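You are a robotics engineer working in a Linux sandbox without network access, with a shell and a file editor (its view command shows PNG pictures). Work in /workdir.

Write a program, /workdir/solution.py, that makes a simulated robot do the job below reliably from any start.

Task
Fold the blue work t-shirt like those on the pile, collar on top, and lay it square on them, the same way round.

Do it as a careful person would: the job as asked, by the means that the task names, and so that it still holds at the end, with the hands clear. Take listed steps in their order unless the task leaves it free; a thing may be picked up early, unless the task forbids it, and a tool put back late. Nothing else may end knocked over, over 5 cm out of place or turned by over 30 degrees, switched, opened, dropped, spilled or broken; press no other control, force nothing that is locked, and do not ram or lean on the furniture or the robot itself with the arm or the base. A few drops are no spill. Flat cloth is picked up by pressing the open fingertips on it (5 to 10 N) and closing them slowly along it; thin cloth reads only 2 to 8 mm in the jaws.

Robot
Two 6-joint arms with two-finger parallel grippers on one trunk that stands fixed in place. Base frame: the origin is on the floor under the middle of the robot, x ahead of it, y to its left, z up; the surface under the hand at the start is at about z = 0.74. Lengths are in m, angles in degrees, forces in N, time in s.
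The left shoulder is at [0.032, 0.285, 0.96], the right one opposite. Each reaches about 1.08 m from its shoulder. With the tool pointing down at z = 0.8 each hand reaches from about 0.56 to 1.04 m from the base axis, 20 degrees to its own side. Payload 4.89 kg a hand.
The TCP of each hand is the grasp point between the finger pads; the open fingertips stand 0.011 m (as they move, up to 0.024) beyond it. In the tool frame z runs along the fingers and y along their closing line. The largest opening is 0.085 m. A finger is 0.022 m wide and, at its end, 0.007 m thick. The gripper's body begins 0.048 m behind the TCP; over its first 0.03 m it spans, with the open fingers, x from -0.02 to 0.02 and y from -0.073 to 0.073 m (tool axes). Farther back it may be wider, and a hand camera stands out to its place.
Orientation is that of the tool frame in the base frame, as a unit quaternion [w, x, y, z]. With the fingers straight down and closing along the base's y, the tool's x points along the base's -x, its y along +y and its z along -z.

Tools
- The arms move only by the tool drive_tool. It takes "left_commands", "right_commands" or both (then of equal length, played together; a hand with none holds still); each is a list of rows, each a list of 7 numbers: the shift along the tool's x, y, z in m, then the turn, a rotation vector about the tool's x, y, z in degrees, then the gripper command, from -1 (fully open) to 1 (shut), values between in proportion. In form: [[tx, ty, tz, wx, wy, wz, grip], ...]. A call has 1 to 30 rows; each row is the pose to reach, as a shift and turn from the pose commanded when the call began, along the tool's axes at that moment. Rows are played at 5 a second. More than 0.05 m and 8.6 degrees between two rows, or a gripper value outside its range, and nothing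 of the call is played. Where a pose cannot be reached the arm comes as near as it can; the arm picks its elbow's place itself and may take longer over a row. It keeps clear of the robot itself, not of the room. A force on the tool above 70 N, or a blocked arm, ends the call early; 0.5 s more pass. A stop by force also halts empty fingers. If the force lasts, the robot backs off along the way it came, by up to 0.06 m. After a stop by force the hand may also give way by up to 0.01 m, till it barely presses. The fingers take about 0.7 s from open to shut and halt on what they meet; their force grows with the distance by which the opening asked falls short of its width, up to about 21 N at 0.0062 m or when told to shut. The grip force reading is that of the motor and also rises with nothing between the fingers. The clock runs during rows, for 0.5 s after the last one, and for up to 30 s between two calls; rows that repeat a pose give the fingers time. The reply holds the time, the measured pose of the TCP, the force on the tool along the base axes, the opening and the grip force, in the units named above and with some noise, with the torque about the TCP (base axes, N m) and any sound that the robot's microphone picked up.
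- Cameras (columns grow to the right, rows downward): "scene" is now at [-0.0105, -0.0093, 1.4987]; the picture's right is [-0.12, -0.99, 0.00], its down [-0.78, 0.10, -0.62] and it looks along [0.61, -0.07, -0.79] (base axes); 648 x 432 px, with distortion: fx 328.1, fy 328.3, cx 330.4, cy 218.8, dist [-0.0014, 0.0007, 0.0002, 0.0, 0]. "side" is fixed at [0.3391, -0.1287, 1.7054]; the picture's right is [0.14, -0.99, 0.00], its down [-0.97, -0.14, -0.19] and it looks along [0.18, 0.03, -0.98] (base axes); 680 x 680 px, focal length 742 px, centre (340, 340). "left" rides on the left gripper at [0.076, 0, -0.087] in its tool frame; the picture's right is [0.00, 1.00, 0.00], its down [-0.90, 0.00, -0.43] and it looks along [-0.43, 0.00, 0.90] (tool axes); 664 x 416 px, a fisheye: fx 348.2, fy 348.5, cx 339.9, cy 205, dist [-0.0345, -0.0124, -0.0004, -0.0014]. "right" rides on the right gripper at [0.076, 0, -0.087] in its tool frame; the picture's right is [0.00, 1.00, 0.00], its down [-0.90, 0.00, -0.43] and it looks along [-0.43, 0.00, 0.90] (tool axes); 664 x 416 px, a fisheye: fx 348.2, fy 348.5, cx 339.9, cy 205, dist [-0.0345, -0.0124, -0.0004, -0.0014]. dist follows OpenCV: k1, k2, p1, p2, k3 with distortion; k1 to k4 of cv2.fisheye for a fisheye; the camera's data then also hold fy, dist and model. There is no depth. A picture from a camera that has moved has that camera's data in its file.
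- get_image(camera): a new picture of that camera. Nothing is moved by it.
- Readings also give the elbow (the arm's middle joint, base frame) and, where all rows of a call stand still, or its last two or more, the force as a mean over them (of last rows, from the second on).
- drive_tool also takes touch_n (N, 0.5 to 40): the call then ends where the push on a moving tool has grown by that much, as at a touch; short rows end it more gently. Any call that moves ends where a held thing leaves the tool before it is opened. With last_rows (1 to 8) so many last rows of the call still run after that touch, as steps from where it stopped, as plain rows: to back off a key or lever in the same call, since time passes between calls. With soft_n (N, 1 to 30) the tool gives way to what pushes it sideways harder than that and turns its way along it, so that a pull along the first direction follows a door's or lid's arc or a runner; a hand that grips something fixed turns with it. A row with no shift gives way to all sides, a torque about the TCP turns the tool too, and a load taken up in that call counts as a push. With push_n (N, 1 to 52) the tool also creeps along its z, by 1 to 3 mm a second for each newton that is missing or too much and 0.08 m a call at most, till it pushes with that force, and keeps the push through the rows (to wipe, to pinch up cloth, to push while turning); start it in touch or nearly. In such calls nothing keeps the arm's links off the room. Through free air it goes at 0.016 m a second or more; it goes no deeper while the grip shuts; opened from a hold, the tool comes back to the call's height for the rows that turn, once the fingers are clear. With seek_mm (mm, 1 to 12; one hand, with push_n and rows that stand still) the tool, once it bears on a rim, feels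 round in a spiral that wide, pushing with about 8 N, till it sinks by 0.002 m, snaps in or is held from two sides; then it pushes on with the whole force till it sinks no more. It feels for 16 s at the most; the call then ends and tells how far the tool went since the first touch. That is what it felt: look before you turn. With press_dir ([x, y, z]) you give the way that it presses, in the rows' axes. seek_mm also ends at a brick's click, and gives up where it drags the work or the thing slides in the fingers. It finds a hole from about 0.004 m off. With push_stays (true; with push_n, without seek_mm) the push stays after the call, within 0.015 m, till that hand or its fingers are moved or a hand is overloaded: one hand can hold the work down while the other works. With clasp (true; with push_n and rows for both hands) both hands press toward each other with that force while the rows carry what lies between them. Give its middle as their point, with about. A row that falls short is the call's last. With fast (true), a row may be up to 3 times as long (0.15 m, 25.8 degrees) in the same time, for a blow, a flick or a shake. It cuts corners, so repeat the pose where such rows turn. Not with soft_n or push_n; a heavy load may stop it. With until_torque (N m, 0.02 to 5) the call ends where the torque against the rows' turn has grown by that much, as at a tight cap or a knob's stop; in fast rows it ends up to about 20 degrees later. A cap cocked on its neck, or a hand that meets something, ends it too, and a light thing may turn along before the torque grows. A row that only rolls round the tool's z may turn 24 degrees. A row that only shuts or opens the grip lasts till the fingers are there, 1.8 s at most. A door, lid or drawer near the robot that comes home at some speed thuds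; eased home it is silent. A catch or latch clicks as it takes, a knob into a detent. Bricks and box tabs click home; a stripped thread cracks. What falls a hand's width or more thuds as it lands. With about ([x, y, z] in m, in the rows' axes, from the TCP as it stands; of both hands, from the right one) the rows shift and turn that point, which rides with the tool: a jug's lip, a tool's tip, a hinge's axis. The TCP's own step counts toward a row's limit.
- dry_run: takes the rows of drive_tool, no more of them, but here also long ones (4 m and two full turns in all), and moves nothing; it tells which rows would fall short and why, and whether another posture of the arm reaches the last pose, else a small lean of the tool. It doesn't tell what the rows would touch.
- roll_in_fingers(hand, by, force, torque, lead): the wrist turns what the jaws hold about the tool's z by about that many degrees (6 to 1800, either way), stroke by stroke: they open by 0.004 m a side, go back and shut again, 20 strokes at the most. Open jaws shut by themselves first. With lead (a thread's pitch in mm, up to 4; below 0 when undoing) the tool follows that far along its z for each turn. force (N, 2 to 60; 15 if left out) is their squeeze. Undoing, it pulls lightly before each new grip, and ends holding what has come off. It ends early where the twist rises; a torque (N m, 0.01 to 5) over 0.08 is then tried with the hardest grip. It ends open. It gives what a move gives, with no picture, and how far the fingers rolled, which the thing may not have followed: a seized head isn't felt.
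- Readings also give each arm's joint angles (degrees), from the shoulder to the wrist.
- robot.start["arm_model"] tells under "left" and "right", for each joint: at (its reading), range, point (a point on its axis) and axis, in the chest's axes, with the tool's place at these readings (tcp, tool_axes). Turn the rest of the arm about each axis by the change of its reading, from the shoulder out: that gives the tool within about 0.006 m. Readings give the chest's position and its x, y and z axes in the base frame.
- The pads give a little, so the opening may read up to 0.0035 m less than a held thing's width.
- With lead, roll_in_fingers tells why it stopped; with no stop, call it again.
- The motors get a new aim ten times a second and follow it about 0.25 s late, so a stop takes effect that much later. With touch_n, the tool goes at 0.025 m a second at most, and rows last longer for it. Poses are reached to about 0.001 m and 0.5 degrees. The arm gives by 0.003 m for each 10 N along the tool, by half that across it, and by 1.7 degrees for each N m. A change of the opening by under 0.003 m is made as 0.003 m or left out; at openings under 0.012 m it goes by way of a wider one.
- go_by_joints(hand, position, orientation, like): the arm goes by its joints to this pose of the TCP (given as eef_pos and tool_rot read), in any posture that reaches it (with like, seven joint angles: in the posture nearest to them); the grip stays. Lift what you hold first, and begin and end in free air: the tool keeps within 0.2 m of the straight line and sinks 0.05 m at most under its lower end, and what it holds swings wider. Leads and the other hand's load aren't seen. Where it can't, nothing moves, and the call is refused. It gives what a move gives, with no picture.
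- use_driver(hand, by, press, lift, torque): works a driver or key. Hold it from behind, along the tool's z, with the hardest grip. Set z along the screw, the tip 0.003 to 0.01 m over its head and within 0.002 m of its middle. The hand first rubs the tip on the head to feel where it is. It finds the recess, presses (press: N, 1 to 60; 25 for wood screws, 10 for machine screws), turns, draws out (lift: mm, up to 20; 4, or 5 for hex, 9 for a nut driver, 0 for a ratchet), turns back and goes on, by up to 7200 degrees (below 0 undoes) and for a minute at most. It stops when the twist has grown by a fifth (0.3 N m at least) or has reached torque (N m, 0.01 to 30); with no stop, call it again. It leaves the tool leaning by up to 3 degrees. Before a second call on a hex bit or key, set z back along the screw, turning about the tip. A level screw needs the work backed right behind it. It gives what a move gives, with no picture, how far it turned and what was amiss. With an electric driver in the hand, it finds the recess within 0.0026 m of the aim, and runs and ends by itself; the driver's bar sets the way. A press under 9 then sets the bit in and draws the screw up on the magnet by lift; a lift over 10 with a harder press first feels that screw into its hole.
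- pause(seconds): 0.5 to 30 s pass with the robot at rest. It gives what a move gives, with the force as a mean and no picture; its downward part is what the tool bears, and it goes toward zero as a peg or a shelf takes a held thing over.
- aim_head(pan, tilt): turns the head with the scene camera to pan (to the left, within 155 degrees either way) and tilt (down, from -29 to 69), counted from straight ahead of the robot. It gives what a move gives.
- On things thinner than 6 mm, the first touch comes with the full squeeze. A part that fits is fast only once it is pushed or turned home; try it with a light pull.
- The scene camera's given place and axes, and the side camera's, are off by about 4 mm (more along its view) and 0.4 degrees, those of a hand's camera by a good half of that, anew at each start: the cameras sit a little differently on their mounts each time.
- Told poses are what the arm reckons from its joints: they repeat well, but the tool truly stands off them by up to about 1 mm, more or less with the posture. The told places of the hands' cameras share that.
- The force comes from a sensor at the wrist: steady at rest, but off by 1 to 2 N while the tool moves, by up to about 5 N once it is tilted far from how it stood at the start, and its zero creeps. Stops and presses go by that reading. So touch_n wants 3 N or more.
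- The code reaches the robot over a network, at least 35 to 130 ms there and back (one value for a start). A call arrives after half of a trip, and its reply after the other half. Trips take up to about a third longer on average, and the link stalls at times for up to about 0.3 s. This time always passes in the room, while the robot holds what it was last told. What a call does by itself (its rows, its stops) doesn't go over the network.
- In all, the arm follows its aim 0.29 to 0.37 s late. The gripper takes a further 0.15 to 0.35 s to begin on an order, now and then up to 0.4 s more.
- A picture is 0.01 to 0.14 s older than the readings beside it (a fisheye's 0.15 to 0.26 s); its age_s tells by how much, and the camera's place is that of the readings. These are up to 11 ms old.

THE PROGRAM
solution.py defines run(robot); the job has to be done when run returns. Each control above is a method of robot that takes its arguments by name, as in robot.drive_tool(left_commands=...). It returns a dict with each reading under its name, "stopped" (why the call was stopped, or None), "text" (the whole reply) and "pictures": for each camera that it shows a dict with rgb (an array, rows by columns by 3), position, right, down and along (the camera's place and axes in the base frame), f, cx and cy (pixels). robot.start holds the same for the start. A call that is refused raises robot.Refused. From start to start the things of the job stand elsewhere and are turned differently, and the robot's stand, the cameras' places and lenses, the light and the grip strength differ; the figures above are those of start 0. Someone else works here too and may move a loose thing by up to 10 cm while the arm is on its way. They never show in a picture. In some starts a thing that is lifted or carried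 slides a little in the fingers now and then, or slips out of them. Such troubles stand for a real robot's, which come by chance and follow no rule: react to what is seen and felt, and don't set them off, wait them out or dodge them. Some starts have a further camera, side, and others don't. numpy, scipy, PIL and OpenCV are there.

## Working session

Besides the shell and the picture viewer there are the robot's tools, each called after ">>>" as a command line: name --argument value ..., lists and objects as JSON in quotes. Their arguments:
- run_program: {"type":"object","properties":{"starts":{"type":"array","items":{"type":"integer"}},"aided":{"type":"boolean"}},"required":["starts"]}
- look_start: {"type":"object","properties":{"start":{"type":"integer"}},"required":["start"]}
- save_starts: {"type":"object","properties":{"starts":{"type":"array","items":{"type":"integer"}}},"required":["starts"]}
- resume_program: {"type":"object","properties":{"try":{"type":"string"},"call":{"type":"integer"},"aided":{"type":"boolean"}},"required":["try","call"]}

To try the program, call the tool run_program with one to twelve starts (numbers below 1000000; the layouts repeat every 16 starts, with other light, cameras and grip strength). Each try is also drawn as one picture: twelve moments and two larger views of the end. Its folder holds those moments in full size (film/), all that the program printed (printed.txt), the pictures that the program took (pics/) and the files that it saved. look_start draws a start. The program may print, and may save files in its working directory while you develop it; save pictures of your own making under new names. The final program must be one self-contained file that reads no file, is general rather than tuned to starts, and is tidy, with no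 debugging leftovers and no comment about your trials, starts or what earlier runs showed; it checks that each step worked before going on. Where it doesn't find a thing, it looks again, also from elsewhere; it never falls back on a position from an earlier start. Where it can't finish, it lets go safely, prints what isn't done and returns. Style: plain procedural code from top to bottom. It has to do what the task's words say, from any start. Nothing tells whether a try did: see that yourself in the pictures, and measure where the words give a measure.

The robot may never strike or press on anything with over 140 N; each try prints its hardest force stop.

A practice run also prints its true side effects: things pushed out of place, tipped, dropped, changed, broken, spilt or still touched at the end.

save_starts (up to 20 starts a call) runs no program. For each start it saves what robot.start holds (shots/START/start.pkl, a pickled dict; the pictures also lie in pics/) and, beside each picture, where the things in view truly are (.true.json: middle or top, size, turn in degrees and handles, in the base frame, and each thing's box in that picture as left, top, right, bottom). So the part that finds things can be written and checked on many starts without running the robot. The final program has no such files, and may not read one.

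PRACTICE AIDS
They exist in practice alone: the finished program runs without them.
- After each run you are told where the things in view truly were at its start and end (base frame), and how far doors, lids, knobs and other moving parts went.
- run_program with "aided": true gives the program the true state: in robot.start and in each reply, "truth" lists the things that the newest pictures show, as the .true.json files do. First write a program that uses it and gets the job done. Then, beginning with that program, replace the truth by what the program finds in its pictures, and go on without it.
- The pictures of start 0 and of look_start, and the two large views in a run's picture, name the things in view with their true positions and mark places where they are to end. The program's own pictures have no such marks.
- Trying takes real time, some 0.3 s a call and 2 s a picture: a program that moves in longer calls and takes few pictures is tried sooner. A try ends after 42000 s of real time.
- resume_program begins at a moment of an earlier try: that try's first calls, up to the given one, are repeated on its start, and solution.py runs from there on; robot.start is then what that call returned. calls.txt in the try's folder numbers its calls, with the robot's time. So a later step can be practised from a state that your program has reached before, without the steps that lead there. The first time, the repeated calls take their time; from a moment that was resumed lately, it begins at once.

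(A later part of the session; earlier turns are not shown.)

```bash
cd /workdir; wc -l dev/*.py sim/*.py; cat dev/core.py
```

```text
   388 dev/core.py
     9 dev/e1.py
    17 dev/e2.py
    19 dev/e3.py
    32 dev/e4.py
    33 dev/e5.py
    68 dev/e6.py
   204 dev/e7.py
    45 dev/e8.py
    37 dev/e9.py
   282 dev/fold.py
   141 dev/grip.py
   357 dev/lib.py
   111 dev/shape.py
   235 dev/spread.py
    80 dev/survey.py
   165 sim/bot.py
    16 sim/c1.py
    21 sim/c2.py
   339 sim/cloth.py
    17 sim/e1.py
    23 sim/e2.py
    14 sim/e3.py
    51 sim/e4.py
    34 sim/e5.py
    27 sim/ex.py
   163 sim/jit.py
    10 sim/r1.py
    14 sim/r2.py
    43 sim/rig.py
  2995 total
import time, pickle  #dbg
from itertools import product

import numpy as np
import cv2
from scipy import ndimage
from scipy.spatial.transform import Rotation

HANDS = ("left", "right")
OTHER = {"left": "right", "right": "left"}
OUT = {"left": 1.0, "right": -1.0}
UP = np.array([0.0, 0.0, 1.0])
TABLE = 0.74
UPPER, FORE, OFFSET, WRIST, TOOL = 0.425, 0.392, 0.127, 0.1, 0.242
FOOT = {"left": np.array([0.06, 0.42, 0.96]), "right": np.array([0.06, -0.42, 0.96])}
CELL = 0.003
GRID = np.stack(np.meshgrid(np.arange(0.1, 1.6, CELL), np.arange(-1.4, 1.3, CELL), indexing="ij"), -1)
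S = {}


class Trouble(Exception):
    pass


def note(*a):  #dbg
    with open("log.txt", "a") as f:  #dbg
        print(*[np.round(x, 3).tolist() if isinstance(x, (np.ndarray, float)) else x for x in a], file=f)  #dbg


def save(name, im):  #dbg
    S["n"] = S.get("n", 0) + 1  #dbg
    cv2.imwrite(f"d{S['n']:03d}_{name}.png", im)  #dbg


# ---------------------------------------------------------------- geometry

def unit(v):
    v = np.asarray(v, float)
    return v / (np.linalg.norm(v) + 1e-12)


def heading(deg):
    return np.array([np.cos(np.radians(deg)), np.sin(np.radians(deg))])


def bearing(v):
    return float(np.degrees(np.arctan2(v[1], v[0])))


def wrap(deg, period=360.0):
    return (deg + period / 2) % period - period / 2


def leftward(v):
    return np.array([-v[1], v[0]])


def at(xy, z):
    return np.array([xy[0], xy[1], z])


def turned(axis, deg):
    return Rotation.from_rotvec(unit(axis) * np.radians(deg)).as_matrix()


def down(yaw=0.0, tilt=0.0):
    """Tool pointing down, jaws closing across the heading yaw, fingers tilted toward that heading."""
    return turned(UP, yaw) @ turned([0, -1, 0], tilt) @ np.diag([-1.0, 1.0, -1.0])


def posture(hand, p, R):
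    """Joint places of an arm for a tool pose; span is the distance from shoulder to wrist."""
    wrist = np.asarray(p) - TOOL * R[:, 2]
    d = wrist - FOOT[hand]
    pan = np.arctan2(d[1], d[0]) + OUT[hand] * np.arcsin(OFFSET / max(np.hypot(d[0], d[1]), OFFSET))
    ahead = np.array([np.cos(pan), np.sin(pan), 0.0])
    across = np.cross(UP, ahead)
    link = unit(np.cross(R[:, 2], across))
    cuff = wrist - WRIST * link
    r, h = (cuff - FOOT[hand]) @ ahead, cuff[2] - FOOT[hand][2]
    span = np.hypot(r, h)
    rise = np.arctan2(h, r) + np.arccos(np.clip((UPPER ** 2 + span ** 2 - FORE ** 2) / (2 * UPPER * span), -1, 1))
    roll = np.degrees(np.arctan2(-R[:, 0] @ np.cross(link, R[:, 2]), -R[:, 0] @ link))
    return {"span": span, "roll": roll, "wrist": wrist, "cuff": cuff, "inward": -OUT[hand] * across,
            "elbow": FOOT[hand] + UPPER * (np.cos(rise) * ahead + np.sin(rise) * UP)}


def reaches(hand, p, R, floor=TABLE, most=0.803):
    a = posture(hand, p, R)
    if not (0.175 <= a["span"] <= most and abs(a["roll"]) < 168):
        return False
    bench = S["bench"]
    for end, radius in [(end, r) for *ends, r in limbs(hand, p, R, 0.045)[4:10] for end in ends]:
        if (end[2] - radius < floor + 0.006 or end[0] + radius > bench.get("back", 9) - 0.02
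                or end[1] - radius < bench.get("right", -9) or np.hypot(end[0], end[1]) - radius < 0.08):
            return False
    return True


def leaned(hand, p, R, limit=90, floor=TABLE, wish=0):
    """R leaned away from the arm's foot just as far as it takes to reach p; None where p is out of reach."""
    axis = np.cross(at(np.asarray(p) - FOOT[hand], 0), UP)
    for angle in sorted(range(-30, limit + 1, 2), key=lambda a: abs(a - wish)):
        if reaches(hand, p, turned(axis, angle) @ R, floor):
            return turned(axis, angle) @ R
    return None


def fingertip(width):
    """How far the fingertips stand beyond the TCP at this opening."""
    return np.sqrt(0.0572 ** 2 - (width / 2 - 0.0049) ** 2) - 0.0326


def limbs(hand, p, R, width):
    """The arm as capsules (end, end, radius), the four of the fingers first."""
    a = posture(hand, p, R)
    side, foot, elbow, cuff = a["inward"], FOOT[hand], a["elbow"], a["cuff"]
    half, z = width / 2, R[:, 2]
    parts = []
    for y in (R[:, 1], -R[:, 1]):
        parts += [(p + y * (half + 0.004) + z * (fingertip(width) - 0.006), p + y * (half + 0.008) - z * 0.02, 0.015),
                  (p + y * (half + 0.015) - z * 0.03, p + y * (half / 2 + 0.03) - z * 0.08, 0.024)]
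    return parts + [(p - z * 0.07, p - z * 0.1, 0.035), (p - z * 0.095, p - z * 0.095 + R[:, 0] * 0.08, 0.026),
                    (a["wrist"] - z * 0.02, p - z * 0.09, 0.052), (cuff, a["wrist"], 0.06),
                    (cuff - side * OFFSET, cuff + side * 0.02, 0.058), (elbow, cuff - side * OFFSET, 0.058),
                    (elbow + side * 0.16, elbow, 0.075), (foot + side * 0.138, elbow + side * 0.131, 0.066),
                    (foot, foot + side * 0.17, 0.075), (foot - UP * 0.15, foot, 0.08)]


def beads(parts):
    """Capsules as rows of spheres: x, y, z, radius."""
    return np.array([[*(a + (b - a) * s), r] for a, b, r in parts
                     for s in np.linspace(0, 1, int(np.linalg.norm(b - a) / (0.6 * r)) + 2)])


def gap(a, b):
    return float((np.linalg.norm(a[:, None, :3] - b[None, :, :3], axis=-1) - a[:, None, 3] - b[None, :, 3]).min())


def clearance(poses, width=0.045):  #dbg
    return gap(*(beads(limbs(h, *poses[h][:2], width)) for h in HANDS))  #dbg


def best_pair(options, width):
    """Of each hand's options (cost, place, turn) the cheapest two that keep the arms apart, or None."""
    arms = {}
    for pair in sorted(product(*(range(len(options[h])) for h in HANDS)), key=lambda ks: sum(options[h][k][0] for h, k in zip(HANDS, ks))):
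        for h, k in zip(HANDS, pair):
            if (h, k) not in arms:
                arms[h, k] = beads(limbs(h, *options[h][k][1:], width))
        if gap(*(arms[key] for key in zip(HANDS, pair))) > 0.025:
            return {h: options[h][k][1:] for h, k in zip(HANDS, pair)}
    return None


# ---------------------------------------------------------------- motion

def pose(hand):
    w, x, y, z = S["now"][hand + "_tool_rot"]
    return np.array(S["now"][hand + "_eef_pos"], float), Rotation.from_quat([x, y, z, w]).as_matrix()


def yaw_of(R):
    return bearing(R[:, 1]) - 90


def opening(hand):
    return S["now"][hand + "_grip_width"]


def holds(hand):
    return S["jaw"][hand] == 0 and opening(hand) > 0.0012


def take(reply):
    if "left_eef_pos" in reply:
        S["now"] = reply
    return reply


def play(paths, **options):
    """Play rows of (position, rotation, opening) for one or both hands; returns why it stopped, if it did."""
    count = len(next(iter(paths.values())))
    for first in range(0, count, 30):
        commands = {}
        for hand, path in paths.items():
            p0, R0 = pose(hand)
            commands[hand + "_commands"], last = [], np.zeros(3)
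            for p, R, S["jaw"][hand] in path[first:first + 30]:
                spin = Rotation.from_matrix(R0.T @ R).as_rotvec(degrees=True)
                last = spin - 360 * unit(spin) * (np.linalg.norm(spin - last) > 180)
                commands[hand + "_commands"].append([float(v) for v in (*R0.T @ (p - p0), *last, np.clip(1 - 2 * S["jaw"][hand] / 0.085, -1, 1))])
        t0 = time.time()  #dbg
        r = take(S["robot"].drive_tool(**commands, **options))
        extra = [l for l in r["text"].split("\n") if l and not l.startswith(("left_", "right_", "time_s", "chest", "head", "left joints", "right joints", "truth"))]  #dbg
        if extra: note("   >>", " / ".join(extra)[:300])  #dbg
        note(f"t={r['time_s']:.1f} n={min(30, count - first)} real={time.time() - t0:.0f}", *[f"| {h[0]} {np.round(r[h+'_eef_pos'],3)} F{r[h+'_wrist_force']} w={r[h+'_grip_width']}" for h in HANDS])  #dbg
        if r["stopped"]:
            return r["stopped"]
        if any(np.linalg.norm(pose(h)[0] - paths[h][first:first + 30][-1][0]) > 0.015 for h in paths):
            return "fell short"
    return None


def rows(ways, step):
    """Rows from the present poses through waypoints (position, rotation[, opening]), the hands in step."""
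    last = {h: pose(h) for h in ways}
    width = dict(S["jaw"])
    paths = {h: [] for h in ways}
    for k in range(len(next(iter(ways.values())))):
        legs, count = {}, 1
        for h, way in ways.items():
            (p0, R0), (p, R) = last[h], way[k][:2]
            width[h] = way[k][2] if len(way[k]) > 2 else width[h]
            spin = Rotation.from_matrix(R0.T @ R).as_rotvec()
            rolls = [posture(h, p0 + (p - p0) * s, R0 @ Rotation.from_rotvec(spin * s).as_matrix())["roll"] for s in (0, 0.5, 1)]
            if abs(rolls[1] - (rolls[0] + rolls[2]) / 2) > 130:
                spin -= 2 * np.pi * unit(spin)
            count = max(count, int(np.ceil(max(np.linalg.norm(p - p0) / step, np.degrees(np.linalg.norm(spin)) / max(7.8, 170 * step)))))
            legs[h], last[h] = (p0, R0, p, spin), (p, R)
        for h, (p0, R0, p, spin) in legs.items():
            paths[h] += [(p0 + (p - p0) * s, R0 @ Rotation.from_rotvec(spin * s).as_matrix(), width[h])
                         for s in np.arange(1, count + 1) / count]
    return paths


def move(ways, step=0.045, rest=0, **options):
    """Go through the waypoints in rows of this length and wait there for some rows; returns why it stopped, if it did."""
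    paths = {h: path + path[-1:] * rest for h, path in rows(ways, step).items()}
    why = play(paths, **options, **({"fast": True} if step > 0.046 else {}))
    if why in ("fell short",) or (why and "left the tool" in why):
        why = play(rows({h: way[-1:] for h, way in ways.items()}, min(step, 0.045)), **options)
    return why


def spot(hand, p, yaw=0.0, wish=0):
    """A pose at p with the tool as upright as the arm's reach allows, drawn in where p is too far."""
    p = np.asarray(p, float)
    for _ in range(60):
        R = leaned(hand, p, down(yaw), wish=wish)
        if R is not None:
            return p, R
        p = p + 0.01 * unit(FOOT[hand] + [0.45, 0, 0] - p)
    raise Trouble("a place is out of reach")


def carrying(tips, yaws, floor=TABLE):
    """Poses that bring both shut hands' fingertips to these points, leaned no more than reach and room ask for, or None."""
    options = {}
    for h in HANDS:
        inward = np.cross(tips[OTHER[h]] - tips[h], UP)
        turns = [leaned(h, tips[h] + 0.015 * UP, turned(inward, tilt) @ down(yaws[h]), 80 - tilt, floor) for tilt in (0, 15, 30, 45)]
        options[h] = [(R[2, 2], tips[h] - R[:, 2] * fingertip(0.0), R) for R in turns if R is not None]
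    return best_pair(options, 0.01)


def carry(stations, step=0.045, rest=0):
    """Take both hands through a list of poses; returns whether they got there and still hold the cloth."""
    if any(poses is None for poses in stations):
        raise Trouble("a place is out of reach")
    return not move({h: [poses[h] for poses in stations] for h in HANDS}, step, rest) and all(holds(h) for h in HANDS)


def set_jaws(hands, width):
    return play({h: [(*pose(h), width)] for h in hands})


# ---------------------------------------------------------------- pictures

def project(pic, points):
    d = (points - np.asarray(pic["position"])).astype(np.float32)
    x, y, z = (d @ np.asarray(pic[k], np.float32) for k in ("right", "down", "along"))
    k = pic.get("dist")
    if pic.get("model") == "fisheye":
        r = np.hypot(x, y) + 1e-9
        t = np.arctan2(r, z)
        s = t * np.polyval([k[3], k[2], k[1], k[0], 1], t * t) / r
        u, v, ok = x * s, y * s, t < 0.98
    else:
        u, v = x / np.maximum(z, 0.02), y / np.maximum(z, 0.02)
        r2 = u * u + v * v
        ok = (z > 0.02) & (r2 < 4)
        if k is not None:
            s = np.polyval([k[4], k[1], k[0], 1], r2)
            u, v = u * s + 2 * k[2] * u * v + k[3] * (r2 + 2 * u * u), v * s + k[2] * (r2 + 2 * v * v) + 2 * k[3] * u * v
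    u, v = u * pic["f"] + pic["cx"], v * pic.get("fy", pic["f"]) + pic["cy"]
    height, width = pic["rgb"].shape[:2]
    return u, v, ok & (u >= 1) & (v >= 1) & (u <= width - 2) & (v <= height - 2)


def rays(pic, u, v):
    x, y = (u - pic["cx"]) / pic["f"], (v - pic["cy"]) / pic.get("fy", pic["f"])
    z = np.ones_like(x)
    if pic.get("model") == "fisheye":
        k, t = pic["dist"], np.linspace(0, 1.4, 200)
        r = np.hypot(x, y) + 1e-9
        t = np.interp(r, t * np.polyval([k[3], k[2], k[1], k[0], 1], t * t), t)
        x, y, z = x / r * np.sin(t), y / r * np.sin(t), np.cos(t)
    d = np.stack([x, y, z], -1) @ np.array([pic["right"], pic["down"], pic["along"]])
    return d / np.linalg.norm(d, axis=-1, keepdims=True)


def behind_arms(pic, camera):
    """The pixels that show the robot's own arms."""
    height, width = pic["rgb"].shape[:2]
    d = rays(pic, *np.meshgrid(np.arange(1.5, width, 4), np.arange(1.5, height, 4))).astype(np.float32)
    hit = np.zeros(d.shape[:2], bool)
    for hand in HANDS:
        parts = limbs(hand, *pose(hand), opening(hand))
        for bead in beads(parts[:5] if hand == camera else parts):
            c = (bead[:3] - pic["position"]).astype(np.float32)
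            hit |= d @ c > np.sqrt(max(c @ c - bead[3] ** 2, 0))
    return cv2.resize(hit.astype(np.uint8), (width, height), interpolation=cv2.INTER_NEAREST) > 0


def picture(camera, reply=None):
    """A picture with its blue cloth, the yellow and white of the print on it, and the arms marked."""
    reply = reply or take(S["robot"].get_image(camera=camera))
    for t in reply.get("truth", []):  #dbg
        if t["name"].startswith("blue"): S["truth"] = t; note("   truth", camera, t.get("own_corners"), t.get("neck"), t.get("lies_open"), t.get("top_z"))  #dbg
    S["piletruth"] = [(t["centre"], t["yaw"] + 90) for t in reply.get("truth", []) if t["name"].startswith("folded")]  #dbg
    pic = dict(reply["pictures"][camera])
    tone = np.log(cv2.GaussianBlur(pic["rgb"].astype(np.float32), (0, 0), 0.9) + 4)
    blue, green = tone[..., 2] - tone[..., 1], tone[..., 1] - tone[..., 0]
    cloth = ((blue - 0.6 * green > 0.08) & (blue > 0.11)).astype(np.uint8)
    pic["arms"] = behind_arms(pic, camera).astype(np.uint8)
    pic["cloth"] = ndimage.binary_fill_holes(cv2.morphologyEx(cloth, cv2.MORPH_OPEN, np.ones((3, 3), np.uint8))).astype(np.uint8)
    if camera != "side": S["pk"] = S.get("pk", 0) + 1; pickle.dump({"now": {k: v for k, v in S["now"].items() if k not in ("pictures", "truth", "text")}, "camera": camera, "pile": S["pile"], "bench": S["bench"], "truth": S.get("truth"), "pos": pic["position"]}, open(f"p{S['pk']:03d}_{camera}.pkl", "wb")); note("   pic", S["pk"], camera)  #dbg
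    pic["tone"] = np.stack([tone[..., 1], green, blue], -1)
    return pic


def head_picture(point):
    d = np.asarray(point, float) - S["eye"]
    tilt = np.clip(np.degrees(np.arctan2(-d[2], np.hypot(d[0], d[1]))), -25, 68)
    if np.hypot(bearing(d) - S["gaze"][0], tilt - S["gaze"][1]) > 4:
        S["gaze"] = (bearing(d), float(tilt))
        take(S["robot"].aim_head(pan=S["gaze"][0], tilt=S["gaze"][1]))
    return picture("scene")


def level(xy, z):
    return np.concatenate([xy, np.full(xy.shape[:-1] + (1,), z)], -1)


def lookup(pic, points):
    """For a sheet of points in the room: where the picture shows cloth, where it shows anything, and the tones."""
    u, v, ok = project(pic, points)
    u, v = u.astype(np.float32), v.astype(np.float32)
    seen = ok & (cv2.remap(pic["arms"] * 255, u, v, cv2.INTER_LINEAR) == 0)
    cloth = seen & (cv2.remap(pic["cloth"] * 255, u, v, cv2.INTER_LINEAR) > 127)
    return cloth, seen, cv2.remap(pic["tone"], u, v, cv2.INTER_LINEAR)


def blobs(mask, least):
    """The filled patches of a mask with at least so many cells, largest first."""
    labels, count = ndimage.label(ndimage.binary_fill_holes(mask))
    sizes = np.bincount(labels.ravel(), minlength=count + 1)
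    return [labels == k for k in np.argsort(-sizes) if k and sizes[k] >= least]


def grown(mask, cells):
    return cv2.dilate(mask.astype(np.uint8), cv2.getStructuringElement(cv2.MORPH_ELLIPSE, (2 * cells + 1,) * 2)) > 0


def cell_of(xy):
    return tuple(np.clip(np.round((np.asarray(xy)[:2] - GRID[0, 0]) / CELL).astype(int), 0, np.array(GRID.shape[:2]) - 1))


def begin(robot):
    S.clear()
    S.update(robot=robot, now=robot.start, gaze=(999.0, 999.0), bench={}, pile=None)
    S["jaw"] = {h: opening(h) if opening(h) > 0.015 else 0.0 for h in HANDS}
    S["eye"] = np.array([-0.03, 0.0, 1.48])


def topview(name, pic, marks=(), lines=(), z=TABLE + 0.004, other=None):  #dbg
    im, best = np.zeros(GRID.shape[:2] + (3,), "u1"), np.full(GRID.shape[:2], 99.0)  #dbg
    for q in [pic] + [other] * (other is not None):  #dbg
        u, v, ok = project(q, level(GRID, z))  #dbg
        u[~ok] = -9  #dbg
        cost = np.linalg.norm(level(GRID, z) - q["position"], axis=-1) + 100 * ~ok + 5 * cv2.remap(q["arms"], u.astype("f4"), v.astype("f4"), cv2.INTER_NEAREST)  #dbg
        im[cost < best] = cv2.remap(q["rgb"][..., ::-1].copy(), u.astype("f4"), v.astype("f4"), cv2.INTER_LINEAR)[cost < best]  #dbg
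        best = np.minimum(best, cost)  #dbg
    for m in marks: cv2.circle(im, tuple(int(x) for x in cell_of(m)[::-1]), 3, (0, 0, 255), 1)  #dbg
    for l in lines: cv2.polylines(im, [np.array([cell_of(m)[::-1] for m in l], np.int32)], True, (0, 255, 255), 1)  #dbg
    save(name, im[:400, 130:830][::-1, ::-1])  #dbg
```

View /workdir/v/m0.png

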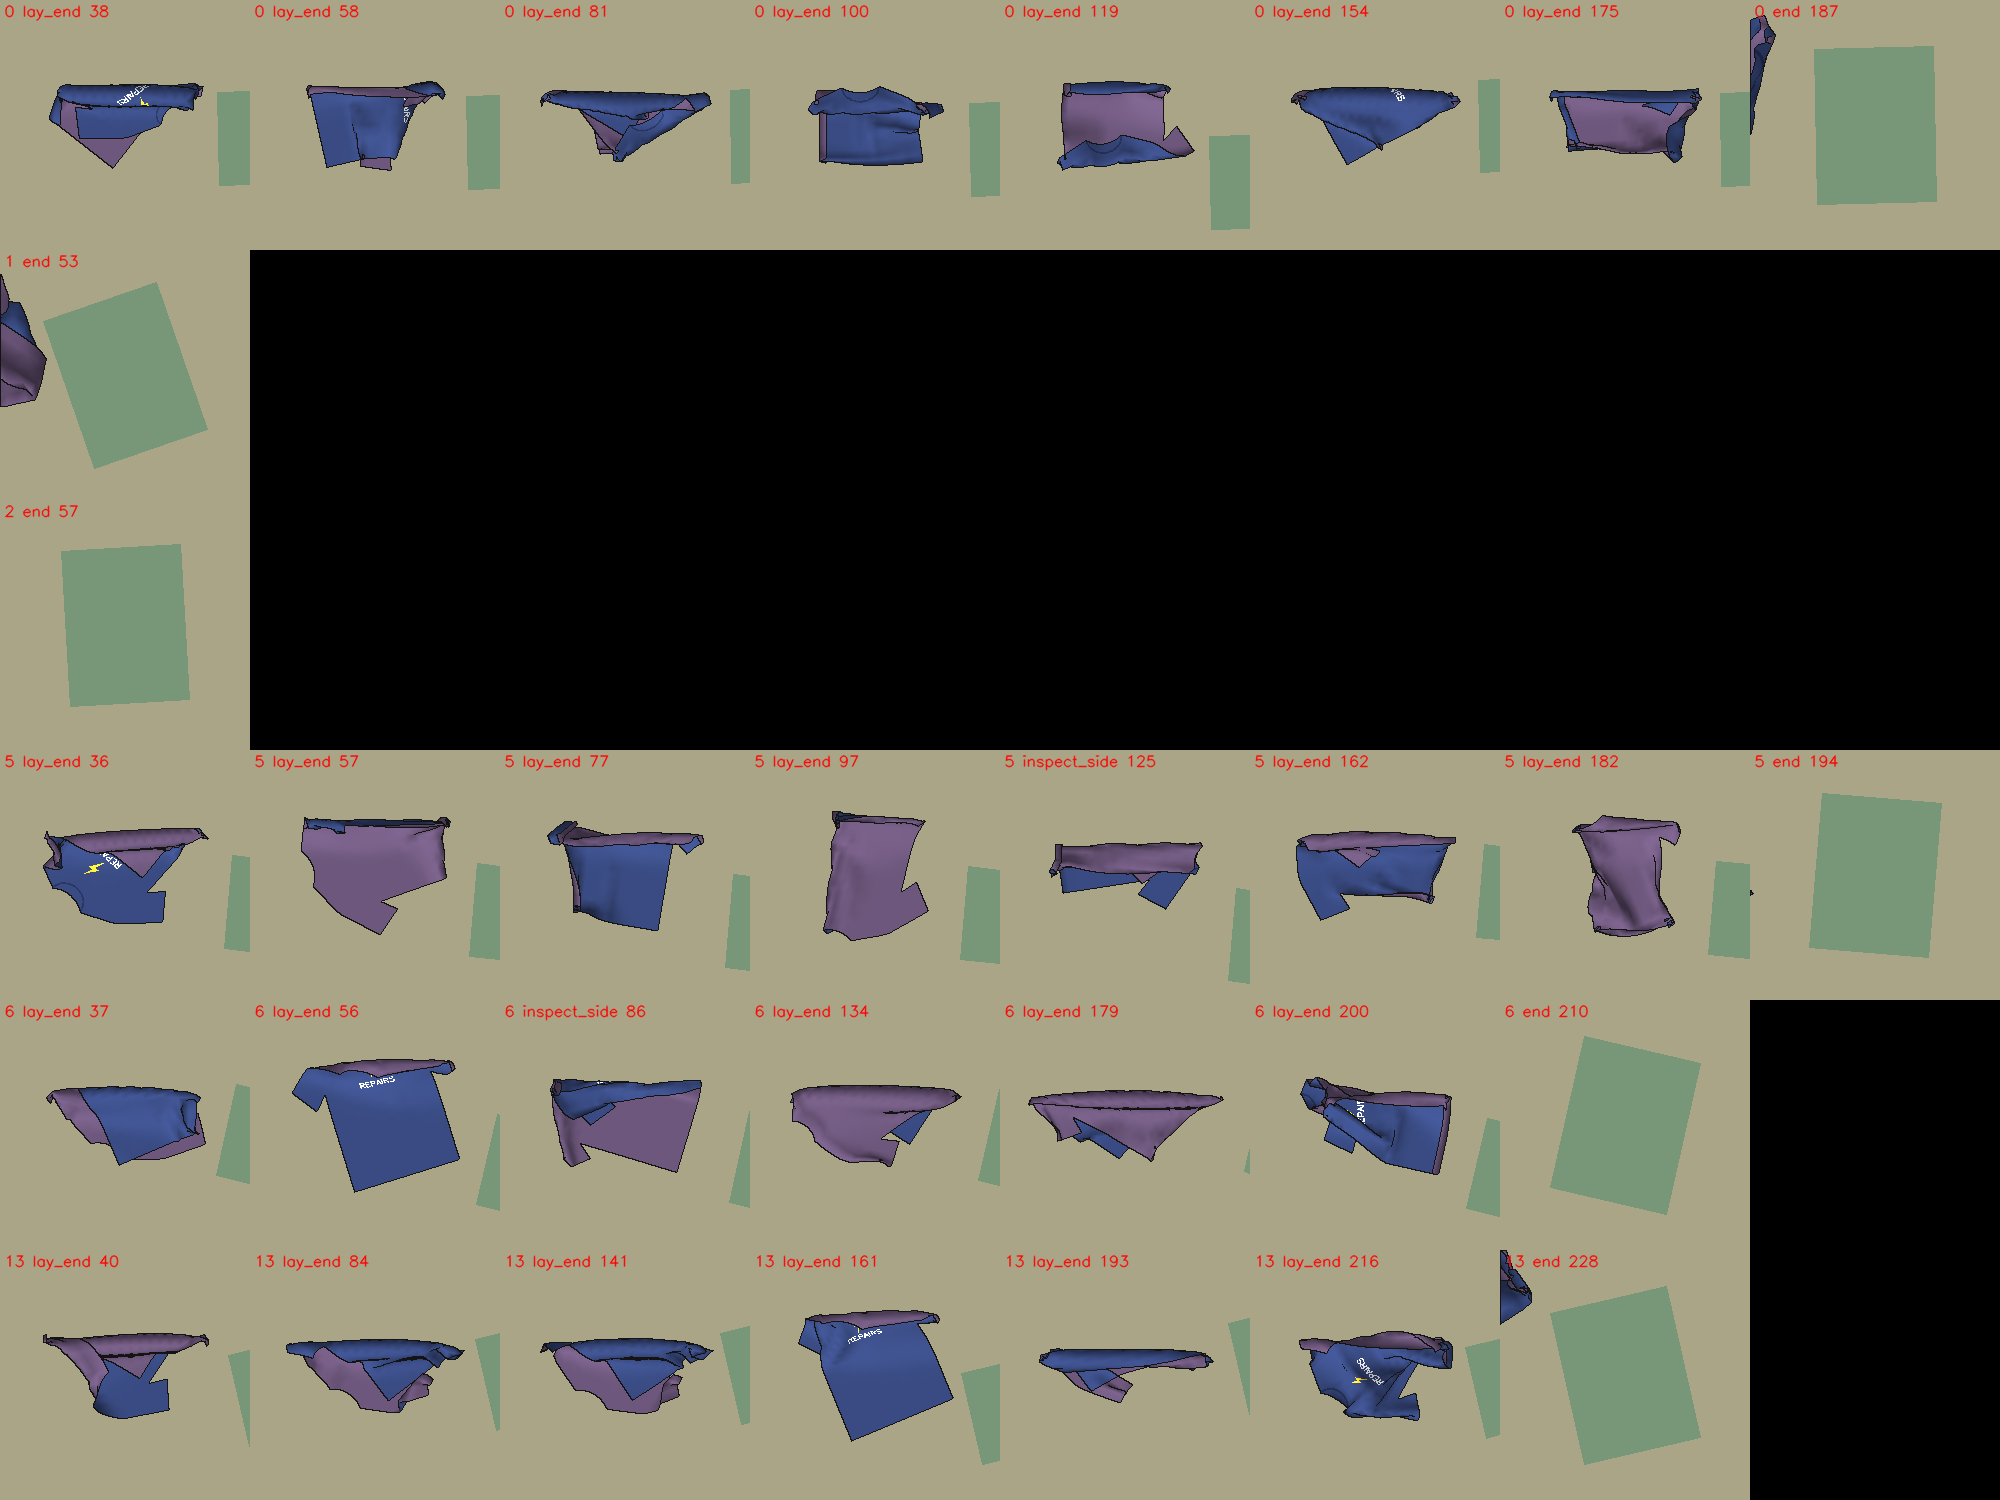

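```bash
cd /workdir; cat dev/shape.py dev/survey.py dev/grip.py
```

```text
# ---------------------------------------------------------------- the shirt's shape

# Half of the flat shirt's outline from the middle of the neck to the middle of the hem: across, down from the top.
PATTERN = np.array([(0, 0.024), (0.025, 0.022), (0.05, 0.014), (0.075, 0), (0.21, 0.06), (0.345, 0.19), (0.27, 0.29),
                    (0.22, 0.235), (0.22, 0.64), (0, 0.64)])
HALF_BODY, LENGTH = PATTERN[-2]
FOLDED_WIDTH, FOLDED_LENGTH, PILE_TOP = 0.286, 0.372, TABLE + 0.04


def along_line(corners, gap):
    """Evenly spaced points on a chain of straight lines."""
    run = np.concatenate([[0], np.cumsum(np.linalg.norm(np.diff(corners, axis=0), axis=1))])
    s = np.linspace(0, run[-1], int(run[-1] / gap) + 1)
    return np.stack([np.interp(s, run, corners[:, k]) for k in (0, 1)], -1)


def both_halves(points):  #dbg
    return np.concatenate([points[::-1] * [-1, 1], points])  #dbg


def placed(points, fit):
    """Pattern points on the bench for a fit (x, y of the top's middle, bearing toward the hem)."""
    points, toward = np.asarray(points, float), heading(fit[2])
    return np.asarray(fit[:2]) + points[..., :1] * leftward(toward) + points[..., 1:] * toward


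def outline(shirt):
    contour = max(cv2.findContours(shirt.astype(np.uint8), cv2.RETR_EXTERNAL, cv2.CHAIN_APPROX_NONE)[0], key=len)[:, 0]
    points = ndimage.gaussian_filter1d(GRID[contour[:, 1], contour[:, 0]], 1.0, axis=0, mode="wrap")
    return along_line(np.concatenate([points, points[:1]]), 0.004)[:-1]


def bends(edge, reach=5):
    """The angle by which the outline turns at each point, positive at outer corners."""
    before, after = edge - np.roll(edge, reach, 0), np.roll(edge, -reach, 0) - edge
    return np.degrees(np.arctan2(before[:, 0] * after[:, 1] - before[:, 1] * after[:, 0], (before * after).sum(1)))


def find_collars(shirt, seen):
    """Hollows of the outline between two corners that look like the neck: (score, fit), the likeliest first."""
    edge = outline(shirt)
    bend = bends(edge)
    clear = ~grown(~seen, 2)
    corners = np.flatnonzero((bend > 15) & (bend >= ndimage.maximum_filter1d(bend, 7, mode="wrap")))
    found = []
    for i in corners:
        for j in corners:
            arc = edge[np.arange(i, i + (j - i) % len(edge) + 1) % len(edge)]
            chord = np.linalg.norm(edge[j] - edge[i])
            if not 0.12 < chord < 0.18 or len(arc) * 0.004 > 1.3 * chord or not all(clear[cell_of(p)] for p in arc[3:-3]):
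                continue
            middle, across = (edge[i] + edge[j]) / 2, unit(edge[j] - edge[i])
            u, v = (arc - middle) @ across * 2 / chord, (arc - middle) @ leftward(across)
            shape = np.stack([1 - u * u, u * (1 - u * u), np.ones_like(u)], -1)
            terms = np.linalg.lstsq(shape, v, rcond=None)[0]
            rough = np.std(v - shape @ terms) + 0.1 * abs(terms[1])
            if 0.008 < terms[0] < 0.04:
                score = min(terms[0], 0.022) / (rough + 0.001) * min(1, bend[i] / 35, bend[j] / 35) * np.exp(-((chord - 0.15) / 0.03) ** 2)
                found.append((score, np.array([*middle, bearing(leftward(across))])))
    return sorted(found, key=lambda f: -f[0])


def top_edge(across):
    return float(np.interp(abs(across), *PATTERN[:6].T))


def print_on(cloth, seen, tone):
    """The cells of the light print within a patch of cloth."""
    inner = ~grown(~cloth, 3) & seen
    return inner & (tone[..., 0] > np.median(tone[..., 0][cloth]) + 0.55)


def edge_scan(pic, starts, way, z=TABLE + 0.004, reach=0.2):
    """Where lines from these points along way leave the cloth; lines that the picture does not settle are dropped."""
    steps = np.arange(0, reach + 0.03, 0.001)
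    cloth, seen, _ = lookup(pic, level(starts[:, None] + steps[:, None] * way, z))
    bare = ndimage.minimum_filter1d(seen, 11, axis=1, origin=-5) & ndimage.minimum_filter1d(~cloth, 31, axis=1, origin=-15)
    ends = bare.argmax(1)
    good = bare.any(1) & (ends > 3) & cloth[np.arange(len(starts)), ends - 2]
    return (starts + steps[ends, None] * way)[good]


def edge_line(points, way):
    """A straight line through most of these points, running along way: (point, direction)."""
    if len(points) < 4:
        raise Trouble("an edge of the cloth is not in sight")
    s, d = points @ way, points @ leftward(way)
    i, j = np.triu_indices(len(s), len(s) // 3)
    slope = np.median((d[j] - d[i]) / (s[j] - s[i]))
    return way * s.mean() + leftward(way) * np.median(d - slope * (s - s.mean())), unit(way + slope * leftward(way))


def side_line(pic, fit, side, start, end):
    """The shirt's outer edge on one side between two lengths down from its top."""
    toward = heading(fit[2])
    return edge_line(edge_scan(pic, placed(between([0.08 * side, start], [0.08 * side, end]), fit), side * leftward(toward), reach=0.22), toward)


def hem_line(pic, fit, start, end):
    toward = heading(fit[2])
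    return edge_line(edge_scan(pic, placed(between([start, LENGTH - 0.1], [end, LENGTH - 0.1], 20), fit), toward), leftward(toward))


def crossing(first, second):
    return first[0] + first[1] * np.linalg.solve(np.column_stack([first[1], -second[1]]), second[0] - first[0])[0]


def between(a, b, count=12):
    return np.linspace(a, b, count)


# ---------------------------------------------------------------- the bench and what is on it

def bench_edges(pic, seed):
    """Note the first straight colour edges in each direction from a point on the bench."""
    cloth, seen, tone = lookup(pic, level(GRID, TABLE))
    tone = cv2.GaussianBlur(tone * np.float32([1, 4, 2]), (0, 0), 1)
    tone[grown(cloth | ~seen, 7)] = np.nan
    i, j = cell_of(seed)
    for name, axis, way in (("front", 0, -1), ("back", 0, 1), ("right", 1, -1), ("left", 1, 1)):
        band = tone[:, max(j - 100, 0):j + 100] if axis == 0 else tone[max(i - 50, 0):i + 130].transpose(1, 0, 2)
        jumps = np.linalg.norm(band[6:] - band[:-6], axis=-1)
        strong = np.nan_to_num(jumps) > 0.22
        valid = np.isfinite(jumps).sum(1)
        edge = (valid > 30) & (strong.sum(1) > 0.6 * valid)
        order = np.arange((i, j)[axis], len(jumps)) if way > 0 else np.arange((i, j)[axis] - 6, -1, -1)
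        blind = np.cumsum(valid[order] <= 30) * CELL
        found = order[edge[order] & (blind < 0.03)]
        if len(found):
            value = GRID[0, 0, axis] + (found[0] + 3 + 2 * way) * CELL
            S["bench"][name] = (min if way > 0 else max)(value, S["bench"].get(name, value))


def box_of(points):
    """Middle, long axis, length and width of the smallest rectangle round some points."""
    middle, size, angle = cv2.minAreaRect(np.asarray(points, np.float32))
    return np.array(middle, float), heading(angle + (90 if size[0] < size[1] else 0)), max(size), min(size)


def pile_fit(patch, views):
    """The pile's middle and the bearing of its collar end, toward which the yellow of the print lies from the white."""
    middle, axis = box_of(GRID[patch])[:2]
    _, seen, tone = max(views, key=lambda v: print_on(patch, *v[1:]).sum() if (v[1] & patch).sum() > 0.7 * patch.sum() else 0)
    light = print_on(patch, seen, tone)
    if light.sum() < 20:
        raise Trouble("the print on the pile is not in sight")
    blue = tone[..., 2][light]
    lead = -np.mean((blue - blue.mean()) * (GRID[light] @ axis))
    note("lead", lead, light.sum())  #dbg
    return np.array([*middle, bearing(axis * np.sign(lead))])


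def park(hand):
    """A pose beside the work from which the arm hides little of the bench."""
    y = 0.62 if hand == "left" else -0.4
    return (*spot(hand, [0.42, y, 1.05]), 0.045)


def survey():
    """Find the bench's edges, the pile and the loose shirt; returns the place of the shirt."""
    pics = [picture(c, S["robot"].start) for c in ("scene", "left", "right") if c in S["robot"].start["pictures"]]
    scenes = pics[:1]
    ways = {"left": [park("left")], "right": [(*spot("right", [0.5, -0.3, 1.2]), 0.045)]}
    for attempt in range(6):
        move(ways)
        scenes += [head_picture([0.7, y, TABLE]) for y in (0.4, -0.35)]
        pics += scenes[-2:] + [picture("right")]
        views = [lookup(pic, level(GRID, TABLE + 0.02)) for pic in pics]
        seen = np.any([v[1] for v in views], 0)
        cloth = seen & np.all([v[0] | ~v[1] for v in views], 0)
        found = blobs(cloth, 0.004 / CELL ** 2)
        whole = [b for b in found if (grown(b, 3) & ~seen).sum() < 60 and b.sum() * CELL ** 2 > 0.02]
        fill = [b.sum() * CELL ** 2 / np.prod(box_of(GRID[b])[2:]) for b in whole]
        note("survey", [(np.round(GRID[b].mean(0), 3).tolist(), round(b.sum() * CELL ** 2, 3)) for b in found], np.array(fill))  #dbg
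        if len(whole) >= 2 and max(fill) > 0.85:
            S["pile"] = pile_fit(whole.pop(int(np.argmax(fill))), views)
            heap = GRID[whole[0]].mean(0)
            for pic in scenes:
                bench_edges(pic, heap)
            note("pile", S["pile"], "bench", {k: round(float(v), 3) for k, v in S["bench"].items()})  #dbg
            if {"front", "back", "left"} <= set(S["bench"]):
                return heap
        unseen = [grown(b, 3) & ~seen for b in found]
        unseen = [GRID[u].mean(0) for u in unseen if u.sum() >= 60]
        goal = unseen[0] if unseen else np.array([0.55, (-0.6, 0.0)[attempt % 2]])
        ways = {"right": [spot("right", at(goal + [0.05, 0], 1.15))], "left": [spot("left", [0.55, (0.3, 0.7)[attempt % 2], 1.1])]}
        if attempt == 2:
            pics = []
    raise Trouble("the shirt, the pile and the bench were not all found")


# ---------------------------------------------------------------- taking hold of cloth

def left_end(pile):
    return placed([FOLDED_WIDTH / 2, 0], pile)[1] + FOLDED_LENGTH / 2 * abs(heading(pile[2])[1])


def work_y(span):
    """Where along the bench something so wide lies clear of the pile and best in reach of both hands."""
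    return float(max(min(0.0, S["bench"]["left"] - 0.1 - span / 2), left_end(S["pile"]) + 0.04 + span / 2))


def on_pile(xy):
    """The places on the bench that the pile covers or hides from the head."""
    d, axis = xy - S["pile"][:2], heading(S["pile"][2])
    return (np.abs(d @ axis - 0.03) < FOLDED_LENGTH / 2 + 0.06) & (np.abs(d @ leftward(axis) + 0.02) < FOLDED_WIDTH / 2 + 0.05)


def on_bench(xy):
    bench = S["bench"]
    return (xy[..., 0] > bench["front"] - 0.1) & (xy[..., 0] < bench["back"] + 0.2) & (xy[..., 1] < bench["left"] + 0.05) & ~on_pile(xy)


def shirt_in(pic):
    """The shirt's patch on the bench (or None), the cells that the picture shows, and their tones."""
    cloth, seen, tone = lookup(pic, level(GRID, TABLE + 0.004))
    free = on_bench(GRID)
    found = blobs(cloth & free, 0.004 / CELL ** 2)
    return (found[0] if found else None), seen & free, tone


def see_shirt(near):
    """The shirt on the bench as the head sees it."""
    for y in (near[1], near[1] + 0.4, near[1] - 0.4):
        pic = head_picture([near[0], y, TABLE])
        shirt, seen, tone = shirt_in(pic)
        if shirt is not None:
            S["dbgpic"] = pic  #dbg
            S["shirt"] = GRID[shirt].mean(0)
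            return shirt, seen, tone
    raise Trouble("the shirt is not in sight")


def farthest(points, way, depth=0.012):
    along = points @ way
    return points[along > along.max() - depth].mean(0)


def touching(xy, R, width, up):
    """The TCP's place when the lowest point of the fingertips is so far above the bench at xy."""
    return at(xy, TABLE + up + 0.011 * abs(R[2, 0])) - R[:, 2] * fingertip(width)


def grasps(hand, xy, yaw, leeway):
    """The ways in which a hand can put both fingertips on the bench at xy, the jaws closing about across yaw."""
    pan, found = bearing(xy - FOOT[hand][:2]), []
    pan += np.clip(wrap(yaw_of(pose(hand)[1]) - pan), -25, 25)
    if xy[0] < S["bench"]["front"] + 0.005:
        return found
    for turn in range(-leeway, leeway + 1, 15):
        for tilt in range(-20, 41, 10):
            R = down(pan + wrap(yaw + turn - pan, 180), tilt)
            if all(reaches(hand, touching(xy, R, 0.04, up), R) for up in (0, 0.12)):
                found.append((abs(turn) + 1.2 * abs(tilt), touching(xy, R, 0.04, 0.03), R))
    return found


def grasp_turns(targets, leeway, twist=0):
    """Turns of the tools for the targets (point, inward) at which the arms keep apart, or None."""
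    poses = best_pair({h: grasps(h, targets[h][0], bearing(targets[h][1]) + twist, leeway) if h in targets else [(0, *pose(h))] for h in HANDS}, 0.045)
    return poses and {h: (targets[h][0], poses[h][1]) for h in targets}


def hover(goals, up=0.12):
    """Bring open hands above their goals (place, turn), first rising clear of the cloth."""
    ways = {}
    for h, (xy, R) in goals.items():
        p0, R0 = pose(h)
        ways[h] = [(at(p0, max(p0[2], TABLE + 0.12)), R0, 0.045), (touching(xy, R, 0.045, up), R, 0.045)]
    return move(ways, step=0.08, rest=1)


def pinch(goals, width):
    """Press the open fingertips on the cloth and close them along the bench."""
    if move({h: [(touching(xy, R, width, up), R, width) for up in (0.04, 0.008, 0.002, -0.001)] for h, (xy, R) in goals.items()}):
        return False
    if play({h: [(touching(xy, R, w, up), R, w) for w, up in ((0.6 * width, -0.001), (0.0, 0.0))] for h, (xy, R) in goals.items()}):
        set_jaws(goals, 0.0)
    return all(holds(h) for h in goals)


def close_look(hand, point, inward, corner):
    """Where the hand's camera finds an edge or a corner that was seen from afar: (place to pinch, inward) or None."""
    pic = picture(hand)
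    if not corner:
        ends = edge_scan(pic, between(*(point + 0.04 * inward + s * leftward(inward) for s in (-0.012, 0.012)), 7), -inward, reach=0.09)
        return (np.median(ends, 0) + 0.014 * inward, inward) if len(ends) > 2 else None
    steps = np.arange(-0.07, 0.07, 0.0015)
    area = point + np.stack(np.meshgrid(steps, steps, indexing="ij"), -1)
    found = blobs(lookup(pic, level(area, TABLE + 0.004))[0] & (np.linalg.norm(area - point, axis=-1) < corner + 0.015), 150)
    if not found:
        return None
    points = area[found[0]]
    end = farthest(points, -inward, 0.004)
    inward = unit(points[np.linalg.norm(points - end, axis=1) < 0.035].mean(0) - end)
    return (end + 0.018 * inward, inward) if np.linalg.norm(end - point) < corner else None


def take_hold(targets, leeway=90, width=0.04, twist=0):
    """Pinch with each hand its target (point on the outline, inward, search radius for a corner or 0 for an edge)."""
    goals = grasp_turns(targets, leeway, twist)
    if not goals:
        note("no grasp", targets)  #dbg
        return False
    let_go(targets)
    if hover(goals):
        return False
    found = {h: close_look(h, *target) for h, target in targets.items()}
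    for h in targets: note("target", h, *targets[h], "->", *(found[h] or ()))  #dbg
    goals = all(found.values()) and grasp_turns(found, leeway, twist)
    return bool(goals) and pinch(goals, width)


def let_go(hands):
    if any(S["jaw"][h] < 0.02 for h in hands):
        set_jaws(hands, 0.045)


def withdraw(hands):
    """Open, rise clear of the cloth and go aside."""
    let_go(hands)
    move({h: [(at(pose(h)[0], max(pose(h)[0][2], TABLE + 0.16)), pose(h)[1]), park(h)] for h in hands}, step=0.08)


def look_along(fit, stations, width, height=0.27, turn=0):
    """The hands' pictures from above the shirt, so far down from its top, looking toward the collar."""
    let_go(stations)
    move({h: [(at(pose(h)[0], max(pose(h)[0][2], TABLE + 0.12)), pose(h)[1]),
              (*spot(h, at(placed(place, fit), TABLE + height), fit[2] + 180 + turn), width)] for h, place in stations.items()}, step=0.08, rest=1)
    return {h: picture(h) for h in stations}
```

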